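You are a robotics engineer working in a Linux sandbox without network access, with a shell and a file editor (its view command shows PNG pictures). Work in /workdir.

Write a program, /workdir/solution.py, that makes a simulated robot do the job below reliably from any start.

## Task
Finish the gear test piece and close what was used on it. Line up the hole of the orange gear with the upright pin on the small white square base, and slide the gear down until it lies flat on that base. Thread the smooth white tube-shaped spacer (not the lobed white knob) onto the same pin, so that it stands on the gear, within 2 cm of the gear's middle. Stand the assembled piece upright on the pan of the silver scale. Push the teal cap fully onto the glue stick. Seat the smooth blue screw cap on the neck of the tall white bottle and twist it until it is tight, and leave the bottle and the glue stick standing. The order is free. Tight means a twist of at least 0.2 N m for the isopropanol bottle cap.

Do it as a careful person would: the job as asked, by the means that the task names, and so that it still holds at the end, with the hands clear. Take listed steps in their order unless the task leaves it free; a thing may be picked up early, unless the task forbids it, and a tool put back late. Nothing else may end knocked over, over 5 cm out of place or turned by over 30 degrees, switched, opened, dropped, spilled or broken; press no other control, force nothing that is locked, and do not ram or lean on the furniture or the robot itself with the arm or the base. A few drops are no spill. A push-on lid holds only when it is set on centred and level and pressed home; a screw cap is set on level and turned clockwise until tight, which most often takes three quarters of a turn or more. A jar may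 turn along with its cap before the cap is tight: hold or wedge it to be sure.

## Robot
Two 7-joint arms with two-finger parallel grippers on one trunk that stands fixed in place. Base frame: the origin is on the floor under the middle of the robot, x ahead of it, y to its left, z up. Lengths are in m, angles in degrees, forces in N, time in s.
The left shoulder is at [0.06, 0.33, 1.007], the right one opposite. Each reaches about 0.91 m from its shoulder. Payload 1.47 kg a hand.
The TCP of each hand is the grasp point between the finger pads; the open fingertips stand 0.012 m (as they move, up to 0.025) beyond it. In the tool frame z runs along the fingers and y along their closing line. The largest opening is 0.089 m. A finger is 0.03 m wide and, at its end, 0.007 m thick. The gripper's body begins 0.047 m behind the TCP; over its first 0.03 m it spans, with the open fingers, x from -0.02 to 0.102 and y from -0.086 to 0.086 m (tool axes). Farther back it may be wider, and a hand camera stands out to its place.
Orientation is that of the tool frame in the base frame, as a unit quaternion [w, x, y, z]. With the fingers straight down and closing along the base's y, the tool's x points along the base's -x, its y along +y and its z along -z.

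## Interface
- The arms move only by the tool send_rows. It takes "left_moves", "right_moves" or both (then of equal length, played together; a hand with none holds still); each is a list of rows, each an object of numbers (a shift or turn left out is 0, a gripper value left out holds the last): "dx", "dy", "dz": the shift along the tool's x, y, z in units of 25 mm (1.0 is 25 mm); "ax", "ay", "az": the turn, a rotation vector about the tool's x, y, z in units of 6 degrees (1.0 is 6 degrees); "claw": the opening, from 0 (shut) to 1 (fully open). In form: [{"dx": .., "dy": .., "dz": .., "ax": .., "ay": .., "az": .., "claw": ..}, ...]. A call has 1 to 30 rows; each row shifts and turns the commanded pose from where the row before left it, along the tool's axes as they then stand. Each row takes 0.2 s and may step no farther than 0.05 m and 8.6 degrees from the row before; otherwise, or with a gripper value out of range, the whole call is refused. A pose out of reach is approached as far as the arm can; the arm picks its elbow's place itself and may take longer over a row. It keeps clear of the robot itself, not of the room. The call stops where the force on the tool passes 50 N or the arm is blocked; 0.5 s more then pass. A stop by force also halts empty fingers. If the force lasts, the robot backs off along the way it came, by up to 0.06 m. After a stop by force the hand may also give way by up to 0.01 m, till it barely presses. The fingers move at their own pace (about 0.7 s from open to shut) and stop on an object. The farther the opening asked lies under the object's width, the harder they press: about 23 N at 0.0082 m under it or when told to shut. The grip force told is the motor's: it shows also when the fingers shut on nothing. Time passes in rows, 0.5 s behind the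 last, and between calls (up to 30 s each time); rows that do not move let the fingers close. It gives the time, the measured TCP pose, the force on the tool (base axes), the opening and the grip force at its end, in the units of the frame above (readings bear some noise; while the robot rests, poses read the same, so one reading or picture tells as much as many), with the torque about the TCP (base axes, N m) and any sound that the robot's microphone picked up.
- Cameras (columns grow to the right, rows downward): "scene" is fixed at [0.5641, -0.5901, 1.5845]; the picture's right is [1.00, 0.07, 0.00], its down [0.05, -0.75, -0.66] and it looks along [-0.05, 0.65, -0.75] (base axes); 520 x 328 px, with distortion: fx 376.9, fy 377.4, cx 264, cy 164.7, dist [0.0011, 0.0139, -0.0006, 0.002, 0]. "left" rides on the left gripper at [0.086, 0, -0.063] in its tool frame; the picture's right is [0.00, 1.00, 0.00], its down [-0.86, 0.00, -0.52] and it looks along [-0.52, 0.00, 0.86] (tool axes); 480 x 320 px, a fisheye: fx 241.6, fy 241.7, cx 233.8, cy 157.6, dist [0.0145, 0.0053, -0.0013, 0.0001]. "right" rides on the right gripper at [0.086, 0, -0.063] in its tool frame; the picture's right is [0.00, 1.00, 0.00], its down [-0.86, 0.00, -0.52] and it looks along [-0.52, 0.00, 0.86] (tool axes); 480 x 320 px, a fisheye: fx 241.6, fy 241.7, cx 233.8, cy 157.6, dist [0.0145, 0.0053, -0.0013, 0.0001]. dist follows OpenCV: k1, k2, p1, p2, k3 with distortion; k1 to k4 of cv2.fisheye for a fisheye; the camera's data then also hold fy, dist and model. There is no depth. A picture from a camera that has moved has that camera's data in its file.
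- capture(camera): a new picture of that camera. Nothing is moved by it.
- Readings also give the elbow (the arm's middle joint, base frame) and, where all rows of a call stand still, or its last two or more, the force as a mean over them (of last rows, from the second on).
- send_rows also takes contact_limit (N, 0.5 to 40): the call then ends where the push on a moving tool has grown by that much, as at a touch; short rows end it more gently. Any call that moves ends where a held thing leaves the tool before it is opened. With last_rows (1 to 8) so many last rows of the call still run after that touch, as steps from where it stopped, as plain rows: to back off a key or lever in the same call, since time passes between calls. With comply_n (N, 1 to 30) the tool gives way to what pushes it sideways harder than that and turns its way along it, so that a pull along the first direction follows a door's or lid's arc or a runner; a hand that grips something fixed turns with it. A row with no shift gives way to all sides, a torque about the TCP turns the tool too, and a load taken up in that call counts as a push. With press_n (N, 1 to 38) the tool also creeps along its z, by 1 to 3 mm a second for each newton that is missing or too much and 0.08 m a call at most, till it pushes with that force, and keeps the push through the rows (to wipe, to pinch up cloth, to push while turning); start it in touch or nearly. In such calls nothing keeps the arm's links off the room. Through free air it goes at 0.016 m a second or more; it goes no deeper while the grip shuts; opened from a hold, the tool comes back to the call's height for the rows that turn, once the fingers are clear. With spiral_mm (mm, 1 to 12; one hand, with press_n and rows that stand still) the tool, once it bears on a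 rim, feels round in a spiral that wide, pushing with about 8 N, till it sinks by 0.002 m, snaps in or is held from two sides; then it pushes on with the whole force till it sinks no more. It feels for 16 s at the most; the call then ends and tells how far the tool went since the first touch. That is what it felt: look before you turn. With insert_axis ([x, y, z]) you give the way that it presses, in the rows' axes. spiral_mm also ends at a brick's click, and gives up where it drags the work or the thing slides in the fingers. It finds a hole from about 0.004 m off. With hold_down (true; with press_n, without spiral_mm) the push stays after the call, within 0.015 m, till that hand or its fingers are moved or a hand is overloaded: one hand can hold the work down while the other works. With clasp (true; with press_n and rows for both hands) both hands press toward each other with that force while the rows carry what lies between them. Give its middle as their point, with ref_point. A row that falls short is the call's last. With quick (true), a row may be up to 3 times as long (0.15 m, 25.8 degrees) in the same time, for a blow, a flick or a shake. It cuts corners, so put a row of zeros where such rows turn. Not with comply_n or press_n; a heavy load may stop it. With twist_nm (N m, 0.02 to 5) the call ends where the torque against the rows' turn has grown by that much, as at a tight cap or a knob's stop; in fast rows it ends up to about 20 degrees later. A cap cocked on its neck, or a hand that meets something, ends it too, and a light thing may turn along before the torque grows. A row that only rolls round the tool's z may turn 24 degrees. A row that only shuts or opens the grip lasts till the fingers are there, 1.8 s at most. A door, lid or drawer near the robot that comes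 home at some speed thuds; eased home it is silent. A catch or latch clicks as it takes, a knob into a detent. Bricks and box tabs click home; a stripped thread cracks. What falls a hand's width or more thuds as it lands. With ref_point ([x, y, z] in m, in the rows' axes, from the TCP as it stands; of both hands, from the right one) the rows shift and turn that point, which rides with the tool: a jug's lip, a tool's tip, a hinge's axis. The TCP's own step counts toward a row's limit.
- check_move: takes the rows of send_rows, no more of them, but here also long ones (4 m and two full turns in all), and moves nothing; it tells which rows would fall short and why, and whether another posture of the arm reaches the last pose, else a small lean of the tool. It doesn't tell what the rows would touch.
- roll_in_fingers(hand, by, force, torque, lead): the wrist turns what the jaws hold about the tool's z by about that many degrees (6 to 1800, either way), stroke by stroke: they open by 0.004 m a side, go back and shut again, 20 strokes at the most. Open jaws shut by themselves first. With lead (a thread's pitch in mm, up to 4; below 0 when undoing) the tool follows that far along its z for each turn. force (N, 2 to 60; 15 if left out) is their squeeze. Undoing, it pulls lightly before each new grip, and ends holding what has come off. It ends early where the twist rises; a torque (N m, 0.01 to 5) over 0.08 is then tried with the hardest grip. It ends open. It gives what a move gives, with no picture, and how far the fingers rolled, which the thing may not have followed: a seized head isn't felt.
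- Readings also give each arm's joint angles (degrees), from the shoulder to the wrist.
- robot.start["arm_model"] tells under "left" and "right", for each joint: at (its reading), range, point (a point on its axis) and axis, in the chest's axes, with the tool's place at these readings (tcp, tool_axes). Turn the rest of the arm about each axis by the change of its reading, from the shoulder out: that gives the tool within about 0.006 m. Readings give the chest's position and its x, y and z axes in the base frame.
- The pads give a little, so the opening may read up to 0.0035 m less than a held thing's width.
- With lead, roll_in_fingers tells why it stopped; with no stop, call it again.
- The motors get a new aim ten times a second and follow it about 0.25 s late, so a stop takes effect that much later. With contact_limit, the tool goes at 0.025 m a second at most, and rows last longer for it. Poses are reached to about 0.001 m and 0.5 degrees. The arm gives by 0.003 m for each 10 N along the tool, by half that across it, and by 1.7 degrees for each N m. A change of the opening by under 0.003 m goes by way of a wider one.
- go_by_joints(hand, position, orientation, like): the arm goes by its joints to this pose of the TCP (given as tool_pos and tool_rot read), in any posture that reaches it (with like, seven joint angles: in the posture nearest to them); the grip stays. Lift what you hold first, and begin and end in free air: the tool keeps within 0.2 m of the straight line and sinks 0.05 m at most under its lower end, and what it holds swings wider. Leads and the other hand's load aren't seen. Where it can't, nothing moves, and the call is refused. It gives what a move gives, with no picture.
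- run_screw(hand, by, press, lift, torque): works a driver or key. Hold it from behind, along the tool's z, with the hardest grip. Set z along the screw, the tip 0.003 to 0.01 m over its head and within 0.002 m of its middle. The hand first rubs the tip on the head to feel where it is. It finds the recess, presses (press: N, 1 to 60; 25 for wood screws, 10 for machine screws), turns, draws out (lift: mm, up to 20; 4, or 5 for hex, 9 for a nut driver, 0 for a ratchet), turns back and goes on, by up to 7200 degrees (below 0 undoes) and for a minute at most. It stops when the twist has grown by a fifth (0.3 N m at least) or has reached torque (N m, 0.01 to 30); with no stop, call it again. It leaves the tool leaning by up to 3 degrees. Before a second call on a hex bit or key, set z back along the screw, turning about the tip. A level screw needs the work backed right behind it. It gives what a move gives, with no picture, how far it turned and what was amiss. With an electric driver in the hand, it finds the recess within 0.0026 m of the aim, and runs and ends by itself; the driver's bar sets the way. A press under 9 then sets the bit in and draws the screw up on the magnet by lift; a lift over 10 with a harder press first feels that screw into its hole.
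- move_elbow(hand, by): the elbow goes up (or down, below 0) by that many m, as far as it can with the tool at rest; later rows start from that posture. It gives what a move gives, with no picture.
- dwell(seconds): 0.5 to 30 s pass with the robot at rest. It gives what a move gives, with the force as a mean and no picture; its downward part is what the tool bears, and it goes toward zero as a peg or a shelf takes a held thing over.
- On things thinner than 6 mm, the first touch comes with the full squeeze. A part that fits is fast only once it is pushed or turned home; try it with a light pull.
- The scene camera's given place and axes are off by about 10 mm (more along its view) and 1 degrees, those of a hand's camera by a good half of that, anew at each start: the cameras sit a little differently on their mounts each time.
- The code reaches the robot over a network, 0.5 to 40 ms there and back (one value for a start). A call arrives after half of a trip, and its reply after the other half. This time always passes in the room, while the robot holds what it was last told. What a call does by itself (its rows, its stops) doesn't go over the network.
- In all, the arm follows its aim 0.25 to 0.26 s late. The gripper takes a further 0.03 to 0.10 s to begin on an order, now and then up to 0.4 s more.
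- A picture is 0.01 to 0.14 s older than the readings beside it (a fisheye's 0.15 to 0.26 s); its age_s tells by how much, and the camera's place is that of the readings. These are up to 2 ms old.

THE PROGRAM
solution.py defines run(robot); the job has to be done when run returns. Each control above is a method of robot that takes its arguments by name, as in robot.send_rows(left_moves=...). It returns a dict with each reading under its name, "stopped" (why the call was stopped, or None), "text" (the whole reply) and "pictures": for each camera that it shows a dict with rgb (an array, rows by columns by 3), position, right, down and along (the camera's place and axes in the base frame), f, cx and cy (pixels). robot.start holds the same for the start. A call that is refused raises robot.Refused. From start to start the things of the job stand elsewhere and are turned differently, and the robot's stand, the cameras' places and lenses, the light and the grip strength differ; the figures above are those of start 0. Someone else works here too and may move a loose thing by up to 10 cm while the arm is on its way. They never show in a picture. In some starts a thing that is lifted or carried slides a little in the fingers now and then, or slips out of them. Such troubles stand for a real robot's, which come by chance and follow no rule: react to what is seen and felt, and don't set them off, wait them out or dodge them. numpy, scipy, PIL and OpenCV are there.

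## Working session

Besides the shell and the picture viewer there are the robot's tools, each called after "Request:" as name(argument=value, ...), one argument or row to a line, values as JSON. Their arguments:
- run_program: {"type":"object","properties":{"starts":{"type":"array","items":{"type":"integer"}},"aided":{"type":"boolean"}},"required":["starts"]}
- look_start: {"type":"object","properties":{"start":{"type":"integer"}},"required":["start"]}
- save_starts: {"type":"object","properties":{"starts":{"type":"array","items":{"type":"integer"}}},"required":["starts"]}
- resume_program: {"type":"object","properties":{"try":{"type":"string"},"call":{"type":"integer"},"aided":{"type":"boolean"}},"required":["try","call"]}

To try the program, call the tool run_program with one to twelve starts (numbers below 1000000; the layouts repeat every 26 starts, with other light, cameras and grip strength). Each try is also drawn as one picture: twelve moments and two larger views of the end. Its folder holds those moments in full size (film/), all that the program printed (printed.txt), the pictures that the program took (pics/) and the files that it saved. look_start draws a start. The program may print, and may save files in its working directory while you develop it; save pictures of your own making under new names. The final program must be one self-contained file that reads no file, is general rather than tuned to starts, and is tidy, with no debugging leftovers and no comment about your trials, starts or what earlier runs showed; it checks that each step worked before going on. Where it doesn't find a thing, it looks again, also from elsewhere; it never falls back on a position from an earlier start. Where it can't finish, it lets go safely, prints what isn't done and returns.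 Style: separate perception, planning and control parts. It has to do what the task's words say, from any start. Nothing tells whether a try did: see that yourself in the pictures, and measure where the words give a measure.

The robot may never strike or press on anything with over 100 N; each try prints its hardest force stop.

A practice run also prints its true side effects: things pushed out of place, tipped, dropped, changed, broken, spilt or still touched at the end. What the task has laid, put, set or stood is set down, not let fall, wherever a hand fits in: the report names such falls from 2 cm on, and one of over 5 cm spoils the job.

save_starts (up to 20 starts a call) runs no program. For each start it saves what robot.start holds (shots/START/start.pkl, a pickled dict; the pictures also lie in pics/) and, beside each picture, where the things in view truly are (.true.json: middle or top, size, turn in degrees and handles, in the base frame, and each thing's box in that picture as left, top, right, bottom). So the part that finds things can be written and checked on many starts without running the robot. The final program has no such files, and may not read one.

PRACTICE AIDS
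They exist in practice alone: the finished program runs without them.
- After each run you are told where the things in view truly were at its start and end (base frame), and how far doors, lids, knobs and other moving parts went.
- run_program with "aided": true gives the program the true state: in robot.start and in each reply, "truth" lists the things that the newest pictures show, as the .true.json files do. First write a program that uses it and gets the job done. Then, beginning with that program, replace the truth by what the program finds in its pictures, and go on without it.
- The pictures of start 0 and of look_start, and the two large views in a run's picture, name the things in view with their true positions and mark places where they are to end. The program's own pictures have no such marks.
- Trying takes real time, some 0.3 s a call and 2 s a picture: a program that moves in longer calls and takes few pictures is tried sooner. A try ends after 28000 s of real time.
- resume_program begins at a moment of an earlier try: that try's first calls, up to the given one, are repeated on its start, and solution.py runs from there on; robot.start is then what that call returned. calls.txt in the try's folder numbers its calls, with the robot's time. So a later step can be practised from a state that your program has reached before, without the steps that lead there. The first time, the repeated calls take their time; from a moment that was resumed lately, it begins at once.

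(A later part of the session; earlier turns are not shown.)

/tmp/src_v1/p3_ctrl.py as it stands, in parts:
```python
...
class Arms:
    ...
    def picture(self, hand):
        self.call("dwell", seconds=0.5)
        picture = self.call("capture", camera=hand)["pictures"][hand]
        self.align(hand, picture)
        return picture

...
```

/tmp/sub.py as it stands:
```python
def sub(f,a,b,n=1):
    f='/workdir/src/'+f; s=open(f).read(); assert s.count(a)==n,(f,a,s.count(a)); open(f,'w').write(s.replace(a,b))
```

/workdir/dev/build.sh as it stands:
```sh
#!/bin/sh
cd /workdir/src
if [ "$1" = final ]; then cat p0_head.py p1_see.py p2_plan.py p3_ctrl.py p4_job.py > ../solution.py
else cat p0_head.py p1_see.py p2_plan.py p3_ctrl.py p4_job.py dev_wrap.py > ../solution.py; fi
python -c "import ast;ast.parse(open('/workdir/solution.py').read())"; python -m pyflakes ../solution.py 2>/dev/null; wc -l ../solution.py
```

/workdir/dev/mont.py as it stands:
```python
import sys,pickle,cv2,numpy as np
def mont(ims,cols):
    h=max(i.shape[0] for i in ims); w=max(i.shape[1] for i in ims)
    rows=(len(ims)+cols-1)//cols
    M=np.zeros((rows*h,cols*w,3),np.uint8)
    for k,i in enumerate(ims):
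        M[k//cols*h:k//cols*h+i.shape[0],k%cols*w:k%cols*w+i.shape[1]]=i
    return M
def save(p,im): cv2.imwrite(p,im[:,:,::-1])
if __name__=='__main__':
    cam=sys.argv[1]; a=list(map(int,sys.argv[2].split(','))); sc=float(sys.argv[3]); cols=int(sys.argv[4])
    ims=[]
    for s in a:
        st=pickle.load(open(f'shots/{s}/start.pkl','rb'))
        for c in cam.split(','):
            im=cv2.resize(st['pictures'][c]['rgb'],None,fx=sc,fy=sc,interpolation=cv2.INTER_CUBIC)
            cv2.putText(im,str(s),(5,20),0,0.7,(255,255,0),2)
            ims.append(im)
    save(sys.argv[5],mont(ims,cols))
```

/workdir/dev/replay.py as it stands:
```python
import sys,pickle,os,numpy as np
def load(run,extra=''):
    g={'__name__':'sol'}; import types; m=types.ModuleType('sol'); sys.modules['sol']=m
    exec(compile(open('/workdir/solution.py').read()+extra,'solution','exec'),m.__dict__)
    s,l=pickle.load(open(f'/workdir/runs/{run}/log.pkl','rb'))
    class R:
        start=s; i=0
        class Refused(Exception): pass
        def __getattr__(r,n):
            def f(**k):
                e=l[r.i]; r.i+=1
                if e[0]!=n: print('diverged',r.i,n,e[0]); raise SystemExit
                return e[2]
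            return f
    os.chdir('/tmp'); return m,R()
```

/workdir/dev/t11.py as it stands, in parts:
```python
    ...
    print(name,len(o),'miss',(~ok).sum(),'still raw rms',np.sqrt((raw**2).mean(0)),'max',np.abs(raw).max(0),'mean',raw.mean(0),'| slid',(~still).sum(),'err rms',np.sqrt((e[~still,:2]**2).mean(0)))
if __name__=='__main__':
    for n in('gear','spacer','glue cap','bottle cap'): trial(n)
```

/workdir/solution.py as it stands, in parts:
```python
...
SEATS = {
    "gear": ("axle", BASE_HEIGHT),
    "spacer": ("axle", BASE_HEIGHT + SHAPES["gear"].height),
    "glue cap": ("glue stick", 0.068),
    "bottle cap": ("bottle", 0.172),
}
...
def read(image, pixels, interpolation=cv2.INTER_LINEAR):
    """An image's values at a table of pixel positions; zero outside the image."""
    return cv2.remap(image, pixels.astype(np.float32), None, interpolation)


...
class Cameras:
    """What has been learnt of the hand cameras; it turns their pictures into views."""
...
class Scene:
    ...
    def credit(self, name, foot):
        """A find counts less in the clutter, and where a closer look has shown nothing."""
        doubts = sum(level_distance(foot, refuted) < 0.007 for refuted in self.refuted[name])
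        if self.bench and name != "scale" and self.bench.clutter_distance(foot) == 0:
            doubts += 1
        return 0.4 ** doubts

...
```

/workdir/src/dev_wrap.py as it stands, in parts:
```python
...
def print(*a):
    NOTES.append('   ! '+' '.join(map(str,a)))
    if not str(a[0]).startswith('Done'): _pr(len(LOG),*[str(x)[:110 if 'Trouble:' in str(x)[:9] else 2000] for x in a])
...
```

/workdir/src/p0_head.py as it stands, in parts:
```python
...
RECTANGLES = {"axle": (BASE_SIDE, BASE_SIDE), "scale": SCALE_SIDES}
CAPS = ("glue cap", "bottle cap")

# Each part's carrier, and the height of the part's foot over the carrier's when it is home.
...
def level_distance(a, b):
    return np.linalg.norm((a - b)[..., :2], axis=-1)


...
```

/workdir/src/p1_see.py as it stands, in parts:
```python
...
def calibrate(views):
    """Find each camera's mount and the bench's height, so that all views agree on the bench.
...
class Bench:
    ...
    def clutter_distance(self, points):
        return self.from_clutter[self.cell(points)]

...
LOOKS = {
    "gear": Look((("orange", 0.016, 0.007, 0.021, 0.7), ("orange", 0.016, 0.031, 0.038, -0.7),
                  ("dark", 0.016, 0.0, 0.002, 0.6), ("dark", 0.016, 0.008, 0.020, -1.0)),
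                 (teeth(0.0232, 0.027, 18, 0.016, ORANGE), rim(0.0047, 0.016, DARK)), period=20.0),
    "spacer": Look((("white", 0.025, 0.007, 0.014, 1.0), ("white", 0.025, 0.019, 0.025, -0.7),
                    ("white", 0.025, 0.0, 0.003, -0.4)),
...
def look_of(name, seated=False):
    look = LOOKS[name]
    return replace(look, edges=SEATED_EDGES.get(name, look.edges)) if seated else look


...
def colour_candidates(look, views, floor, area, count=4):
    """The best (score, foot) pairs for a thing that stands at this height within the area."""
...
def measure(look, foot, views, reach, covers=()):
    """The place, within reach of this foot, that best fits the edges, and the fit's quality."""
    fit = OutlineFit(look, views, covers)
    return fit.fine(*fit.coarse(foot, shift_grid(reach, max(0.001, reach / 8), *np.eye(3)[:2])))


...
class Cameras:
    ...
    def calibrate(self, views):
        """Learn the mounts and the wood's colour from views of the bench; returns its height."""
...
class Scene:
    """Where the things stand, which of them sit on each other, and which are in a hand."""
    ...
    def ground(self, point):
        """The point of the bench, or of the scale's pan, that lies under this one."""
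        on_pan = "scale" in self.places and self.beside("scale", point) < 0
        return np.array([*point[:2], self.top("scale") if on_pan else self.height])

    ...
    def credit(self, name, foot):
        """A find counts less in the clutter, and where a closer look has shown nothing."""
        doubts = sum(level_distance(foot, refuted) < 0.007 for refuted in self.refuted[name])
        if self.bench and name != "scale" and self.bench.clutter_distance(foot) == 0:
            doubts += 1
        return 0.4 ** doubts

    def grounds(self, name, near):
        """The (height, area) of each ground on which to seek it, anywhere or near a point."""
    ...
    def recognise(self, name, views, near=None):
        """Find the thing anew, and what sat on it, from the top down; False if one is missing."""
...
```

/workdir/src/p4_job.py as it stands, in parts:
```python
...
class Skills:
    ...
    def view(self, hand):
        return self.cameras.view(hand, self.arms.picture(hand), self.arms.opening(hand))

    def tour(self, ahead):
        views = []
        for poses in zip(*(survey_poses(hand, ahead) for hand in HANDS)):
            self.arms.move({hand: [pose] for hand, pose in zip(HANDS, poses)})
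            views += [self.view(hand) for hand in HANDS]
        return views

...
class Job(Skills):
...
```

```bash
cd /workdir; dev/build.sh final; export OMP_NUM_THREADS=1; cat > /tmp/t40.py <<'E'
import sys; sys.path.insert(0,'/workdir/dev')
from replay import *
m,r=load(sys.argv[1]); np.set_printoptions(precision=3,suppress=True)
j=m.Job(r)
views=[j.cameras.view(h,j.start['pictures'][h],m.FULL_OPENING) for h in m.HANDS]; views+=j.tour(0.)
sc=m.Scene(j.cameras.calibrate(views)); sc.recognise('scale',views)
for name in sys.argv[2:]:
  for g,a in sc.grounds(name,None):
    for s,f in m.colour_candidates(m.LOOKS[name],views,g,a):
        p,q=m.measure(m.look_of(name),f,views,.005); print(name,round(g,3),round(s,2),f,round(q,2))
import cv2
cv2.imwrite('/tmp/a.png',cv2.cvtColor(np.vstack([np.hstack([v.picture['rgb'] for v in views[i:i+3]]) for i in (3,9)]),cv2.COLOR_RGB2BGR))
E
python /tmp/t40.py 040_start1126 bottle; ls runs/040_start1126; grep -i -A12 'truly\|start' runs/040_start1126/printed.txt | head -30
```

```text
1945 ../solution.py
bottle 0.76 0.77 [ 0.398 -0.19   0.76 ] 0.89
bottle 0.76 0.76 [ 0.675 -0.442  0.76 ] 0.0
bottle 0.76 0.71 [ 0.665 -0.142  0.76 ] 0.05
bottle 0.76 0.69 [ 0.403 -0.527  0.76 ] 0.0
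bottle 0.778 1.77 [ 0.817 -0.071  0.778] 0.62
bottle 0.778 1.59 [ 0.817 -0.098  0.778] 0.69
bottle 0.778 0.7 [ 0.657 -0.121  0.778] 0.08
bottle 0.778 0.68 [ 0.749 -0.043  0.778] 0.21
calls.txt
film
film.png
log.pkl
notes.txt
pics
printed.txt
solution.py
```

View /tmp/a.png

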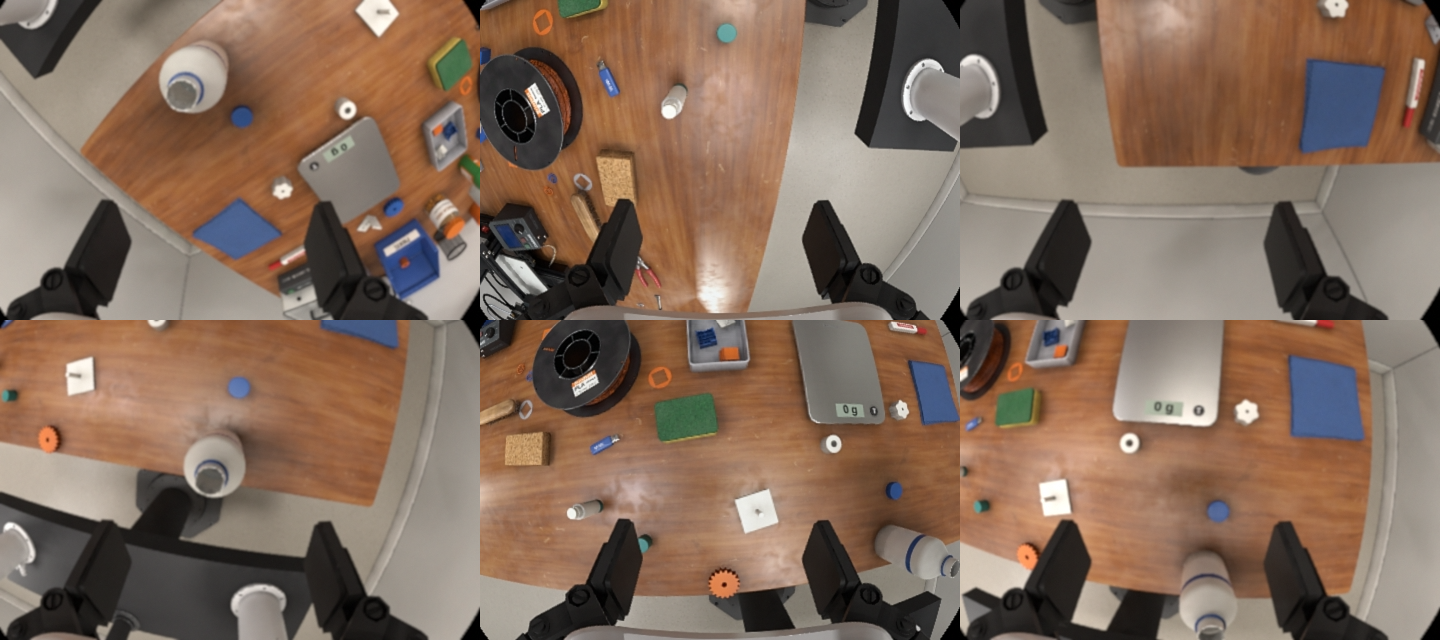

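```bash
cd /workdir; export OMP_NUM_THREADS=1; python - <<'E'
import sys; sys.path.insert(0,'/tmp')
from sub import sub
sub('p1_see.py','''        """A find counts less in the clutter, and where a closer look has shown nothing."""
        doubts = sum(level_distance(foot, refuted) < 0.007 for refuted in self.refuted[name])
        if self.bench and name != "scale" and self.bench.clutter_distance(foot) == 0:
            doubts += 1
''','''        """A find counts less where the thing does not belong or a closer look has shown nothing."""
        doubts = sum(level_distance(foot, refuted) < 0.007 for refuted in self.refuted[name])
        if self.bench and name != "scale" and self.bench.clutter_distance(foot) == 0:
            doubts += 1
        if name not in (*PIECE, "scale") and self.ground(foot)[2] > self.height:
            doubts += 1
''')
sub('p0_head.py','CAPS = ("glue cap", "bottle cap")\n','PIECE, CAPS = ("axle", "gear", "spacer"), ("glue cap", "bottle cap")\n')
E
dev/build.sh final; ls runs/*/log.pkl | wc -l; du -sh runs; df -h /workdir | tail -1; cat dev/sv.py | head -40; cat dev/pics.py
```

```text
1947 ../solution.py
172
7.6G	runs
/dev/vda        252G   11G   71G  13% /
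from off import *
run=sys.argv[1]; shots=loadrun(run)
idx=list(map(int,sys.argv[2].split(','))) if len(sys.argv)>2 else range(16)
ims=[]
for i in idx:
    im=shots[i][2]['rgb'].copy(); cv2.putText(im,f'{i} {shots[i][1]}',(5,20),0,.6,(255,255,0),2); ims.append(im)
save('/workdir/view/sv.png',mont(ims,4))
import sys,pickle; sys.path.insert(0,'/workdir/dev')
from mont import *
# usage: out scale cols run:call,call ...
ims=[]
for a in sys.argv[4:]:
    run,cs=a.split(':'); s,log=pickle.load(open(f'/workdir/runs/{run}/log.pkl','rb'))
    for c in map(int,cs.split(',')):
        n,k,r,st=log[c-1]; im=r['pictures'][k['camera']]['rgb']; sc=float(sys.argv[2])
        im=cv2.resize(im,(int(480*sc),int(320*sc)),interpolation=cv2.INTER_CUBIC).copy(); cv2.putText(im,f'{run[4:]} {c}',(5,20),0,.6,(255,255,0),2); ims.append(im)
save(sys.argv[1],mont(ims,int(sys.argv[3])))
```

```bash
cd /workdir; export OMP_NUM_THREADS=1; cat > dev/margin.py <<'E'
import sys,glob,pickle,types,os,numpy as np
from itertools import product
m=types.ModuleType('sol'); sys.modules['sol']=m
exec(compile(open('/tmp/sol_margin.py').read(),'solution','exec'),m.__dict__)
def one(run):
    s,l=pickle.load(open(run+'/log.pkl','rb'))
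    if 'left' not in s.get('pictures',{}): return None
    cams=m.Cameras(); views=[cams.view(h,s['pictures'][h],.089) for h in m.HANDS]
    views+=[cams.view(e[1]['camera'],e[2]['pictures'][e[1]['camera']],.089) for e in l if e[0]=='capture' and len(e)>3 and 'survey' in e[3]][:14]
    if len(views)<16: return None
    sc=m.Scene(cams.calibrate(views)); sc.recognise('scale',views); out={}
    for name in m.SHAPES:
        c=[]
        for (g,a),lift in product(sc.grounds(name,None),[0.,m.SEATS[name][1]] if name in m.SEATS else [0.]):
            for sco,f in m.colour_candidates(m.LOOKS[name],views,g+lift,a):
                if name!='scale' and abs(sc.ground(f)[2]-g)>.001: continue
                v=min(sco,1)*sc.credit(name,f)
                if v>.2:
                    p,q=m.measure(m.look_of(name,lift>0),f,views,.015 if name=='scale' else .005)
                    c.append((v,q,p.foot,lift,sco))
        out[name]=c
    return out
if __name__=='__main__':
    runs=sorted(glob.glob('/workdir/runs/*/log.pkl'),reverse=True); seen=set(); todo=[]
    for r in runs:
        d=os.path.dirname(r); k=d.split('start')[-1]
        if k not in seen: seen.add(k); todo.append(d)
    os.makedirs('/tmp/mg',exist_ok=True)
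    for d in todo[int(sys.argv[1])::2]:
        try: o=one(d)
        except Exception as e: o=None; print(d,repr(e))
        if o: pickle.dump(o,open('/tmp/mg/'+os.path.basename(d)+'.pkl','wb'))
E
cp solution.py /tmp/sol_margin.py; (nohup python dev/margin.py 0 > /tmp/mg0.log 2>&1 &) ; (nohup python dev/margin.py 1 > /tmp/mg1.log 2>&1 &); grep -n 'capture\|DROP\|askew\|measure spacer' runs/040_start1130/notes.txt | sed -n 20,75p | cut -c1-150
```

```text
52:58 capture run/attempt/finish_piece/_boc2/bring_over_carrier/view/picture {'camera': 'left'}
60:66 capture run/attempt/finish_piece/leave_seated/confirm/expect/view/picture {'camera': 'left'}
72:79 capture run/attempt/finish_piece/_boc2/view/picture {'camera': 'right'}
73:   # DROP spacer [ 1. -7.] 90
76:82 capture run/attempt/search/search_nearby/view/picture {'camera': 'right'}
78:85 capture run/attempt/search/search_nearby/view/picture {'camera': 'right'}
79:   # measure spacer 2 q 0.23 [413.2 -24.8 760. ] [-0.11 -1.43]
80:   # measure spacer 2 q 0.17 [535.5  76.3 760. ] [2.23 2.22]
81:   # measure spacer 2 q 0.17 [515.8  48.9 760. ] [ 2.52 -0.21]
82:   # measure spacer 2 q 0.00 [311.3  -0.9 760. ] [-2. -5.]
83:   # measure spacer 2 q 0.20 [426.3 -33.2 783. ] [0.46 0.21]
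84:   # measure spacer 2 q 0.06 [320.1 -51.9 783. ] [-3.16 -1.  ]
85:   # measure spacer 2 q 0.07 [321.9   1.7 783. ] [-1.36 -2.36]
86:   # measure spacer 2 q 0.13 [528.9  71.3 783. ] [-1.9 -0.3]
88:88 capture run/attempt/search/search_nearby/view/picture {'camera': 'right'}
89:   # measure spacer 3 q 0.18 [415.7 -23.3 760. ] [2.37 0.13]
90:   # measure spacer 3 q 0.17 [537.5  79.1 760. ] [4.21 5.  ]
91:   # measure spacer 3 q 0.13 [227.1  21.  760. ] [-6.19  1.93]
92:   # measure spacer 3 q 0.11 [240.9  25.7 783. ] [-4.87  1.57]
93:   # measure spacer 3 q 0.10 [320.4 118.  783. ] [-2.87  3.85]
94:   # measure spacer 3 q 0.11 [534.4  75.1 783. ] [3.64 3.53]
95:   # askew spacer (array([415., -25., 775.]), 153, 90.0) ([0.414, -0.025, 0.774], 90, -116.0)
96:89 send_rows run/attempt/search/search_nearby/search_askew/stand_up/pinch/set_opening  | r t139.1 [0.387, 0.0246, 0.9399] F[1.6, 0.3, -0.5] Tz0.01 
97:90 send_rows run/attempt/search/search_nearby/search_askew/stand_up/pinch/travel/go/move  | r t144.8 [0.4198, -0.0273, 0.84] F[0.3, -0.1, -0.7] Tz0
98:91 send_rows run/attempt/search/search_nearby/search_askew/stand_up/pinch/feel_towards {'contact_limit': 4.0} | r t149.0 [0.4204, -0.0281, 0.7907] 
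99:92 send_rows run/attempt/search/search_nearby/search_askew/stand_up/pinch/set_opening  | r t149.9 [0.4203, -0.0281, 0.7906] F[-0.4, 0.1, 0.4] Tz0.0
100:93 send_rows run/attempt/search/search_nearby/search_askew/stand_up/put_aside/travel/go/move  | r t153.8 [0.3858, -0.0173, 0.8256] F[-0.6, -0.4, 0
101:94 send_rows run/attempt/search/search_nearby/search_askew/stand_up/put_aside/set_down/go/move  | r t155.1 [0.3845, -0.017, 0.7975] F[-0.3, -0.3, 
102:95 send_rows run/attempt/search/search_nearby/search_askew/stand_up/put_aside/set_down/feel_towards {'contact_limit': 4.0} | r t156.7 [0.3854, -0.
103:96 send_rows run/attempt/search/search_nearby/search_askew/stand_up/put_aside/set_down/release/set_opening  | r t157.6 [0.3854, -0.0179, 0.7881] F
104:97 send_rows run/attempt/search/search_nearby/search_askew/stand_up/put_aside/set_down/release/rise  | r t158.7 [0.3846, -0.0171, 0.8186] F[-0.4, 
105:98 send_rows run/attempt/search/search_nearby/search_askew/stand_up/put_aside/set_down/confirm  | r t159.8 [0.3459, -0.0102, 0.8427] F[0.2, 0.2, -
106:100 capture run/attempt/search/search_nearby/search_askew/stand_up/put_aside/set_down/confirm/expect/view/picture {'camera': 'right'}
107:   # measure spacer 1 q 1.00 [398.2 -21.  760. ] [-2.04 -0.4 ]
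110:103 capture run/attempt/search/search_nearby/view/picture {'camera': 'right'}
112:106 capture run/attempt/search/search_nearby/view/picture {'camera': 'right'}
113:   # measure spacer 2 q 1.00 [397.9 -20.9 760. ] [ 0.2 -0.4]
116:110 capture run/attempt/finish_piece/_boc2/bring_over_carrier/fetch/pick/approach/observe/view/picture {'camera': 'right'}
117:   # measure spacer 1 q 1.00 [398.  -21.2 760. ] [ 0.  -0.3]
119:113 capture run/attempt/finish_piece/_boc2/bring_over_carrier/fetch/pick/grip/expect/view/picture {'camera': 'right'}
120:   # measure spacer 1 q 1.00 [398.1 -21.6 760. ] [ 0.17 -0.31]
124:118 capture run/attempt/finish_piece/_boc2/bring_over_carrier/fetch/pick/view/picture {'camera': 'right'}
127:121 capture run/attempt/finish_piece/_boc2/bring_over_carrier/approach/observe/view/picture {'camera': 'right'}
131:124 capture run/attempt/finish_piece/_boc2/bring_over_carrier/view/picture {'camera': 'right'}
142:135 capture run/attempt/finish_piece/leave_seated/confirm/expect/view/picture {'camera': 'right'}
143:   # measure spacer 1 q 0.93 [537.6  49.4 783. ] [ 0.03 -0.35]
146:139 capture run/attempt/finish_piece/fetch/pick/approach/observe/view/picture {'camera': 'right'}
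149:142 capture run/attempt/finish_piece/fetch/pick/grip/expect/view/picture {'camera': 'right'}
157:150 capture run/attempt/finish_piece/approach/observe/view/picture {'camera': 'right'}
164:157 capture run/attempt/finish_piece/set_down/confirm/expect/view/picture {'camera': 'right'}
165:   # measure spacer 1 q 0.90 [739.3 -50.8 801. ] [ 0.03 -0.97]
178:171 capture run/attempt/cap_glue_stick/_boc2/view/picture {'camera': 'left'}
179:   # DROP glue cap [-2. -2.] 90
182:174 capture run/attempt/search/search_nearby/view/picture {'camera': 'left'}
184:177 capture run/attempt/search/search_nearby/view/picture {'camera': 'left'}
189:180 capture run/attempt/search/search_nearby/view/picture {'camera': 'left'}
```

```bash
cd /workdir; export OMP_NUM_THREADS=1; grep -n 'capture' runs/040_start1130/notes.txt | sed -n 15,24p | cut -c1-130; grep -n 'capture' runs/040_start1125/notes.txt | grep 'pick\|search' | sed -n 1,14p | cut -c1-130;  python dev/pics.py /tmp/a.png 1.4 3 040_start1130:82,85,88,110,113,118
```

```text
33:40 capture run/attempt/finish_piece/_boc2/bring_over_carrier/fetch/pick/approach/observe/view/picture {'camera': 'left'}
36:43 capture run/attempt/finish_piece/_boc2/bring_over_carrier/fetch/pick/grip/expect/view/picture {'camera': 'left'}
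45:52 capture run/attempt/finish_piece/_boc2/bring_over_carrier/fetch/pick/view/picture {'camera': 'left'}
48:55 capture run/attempt/finish_piece/_boc2/bring_over_carrier/approach/observe/view/picture {'camera': 'left'}
52:58 capture run/attempt/finish_piece/_boc2/bring_over_carrier/view/picture {'camera': 'left'}
60:66 capture run/attempt/finish_piece/leave_seated/confirm/expect/view/picture {'camera': 'left'}
72:79 capture run/attempt/finish_piece/_boc2/view/picture {'camera': 'right'}
76:82 capture run/attempt/search/search_nearby/view/picture {'camera': 'right'}
78:85 capture run/attempt/search/search_nearby/view/picture {'camera': 'right'}
88:88 capture run/attempt/search/search_nearby/view/picture {'camera': 'right'}
39:40 capture run/attempt/finish_piece/_boc2/bring_over_carrier/fetch/pick/approach/observe/view/picture {'camera': 'left'}
42:43 capture run/attempt/finish_piece/_boc2/bring_over_carrier/fetch/pick/grip/expect/view/picture {'camera': 'left'}
48:49 capture run/attempt/finish_piece/_boc2/bring_over_carrier/fetch/pick/view/picture {'camera': 'left'}
85:84 capture run/attempt/search/search_nearby/view/picture {'camera': 'left'}
87:87 capture run/attempt/search/search_nearby/view/picture {'camera': 'left'}
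97:90 capture run/attempt/search/search_nearby/view/picture {'camera': 'left'}
115:101 capture run/attempt/search/search_nearby/view/picture {'camera': 'left'}
117:104 capture run/attempt/search/search_nearby/view/picture {'camera': 'left'}
127:107 capture run/attempt/search/search_nearby/view/picture {'camera': 'left'}
152:124 capture run/attempt/search/search_nearby/search_askew/stand_up/put_aside/set_down/confirm/expect/view/picture {'camera': '
157:128 capture run/attempt/search/search_nearby/view/picture {'camera': 'right'}
159:131 capture run/attempt/search/search_nearby/view/picture {'camera': 'right'}
163:135 capture run/attempt/search/search_nearby/view/picture {'camera': 'left'}
165:138 capture run/attempt/search/search_nearby/view/picture {'camera': 'left'}
```

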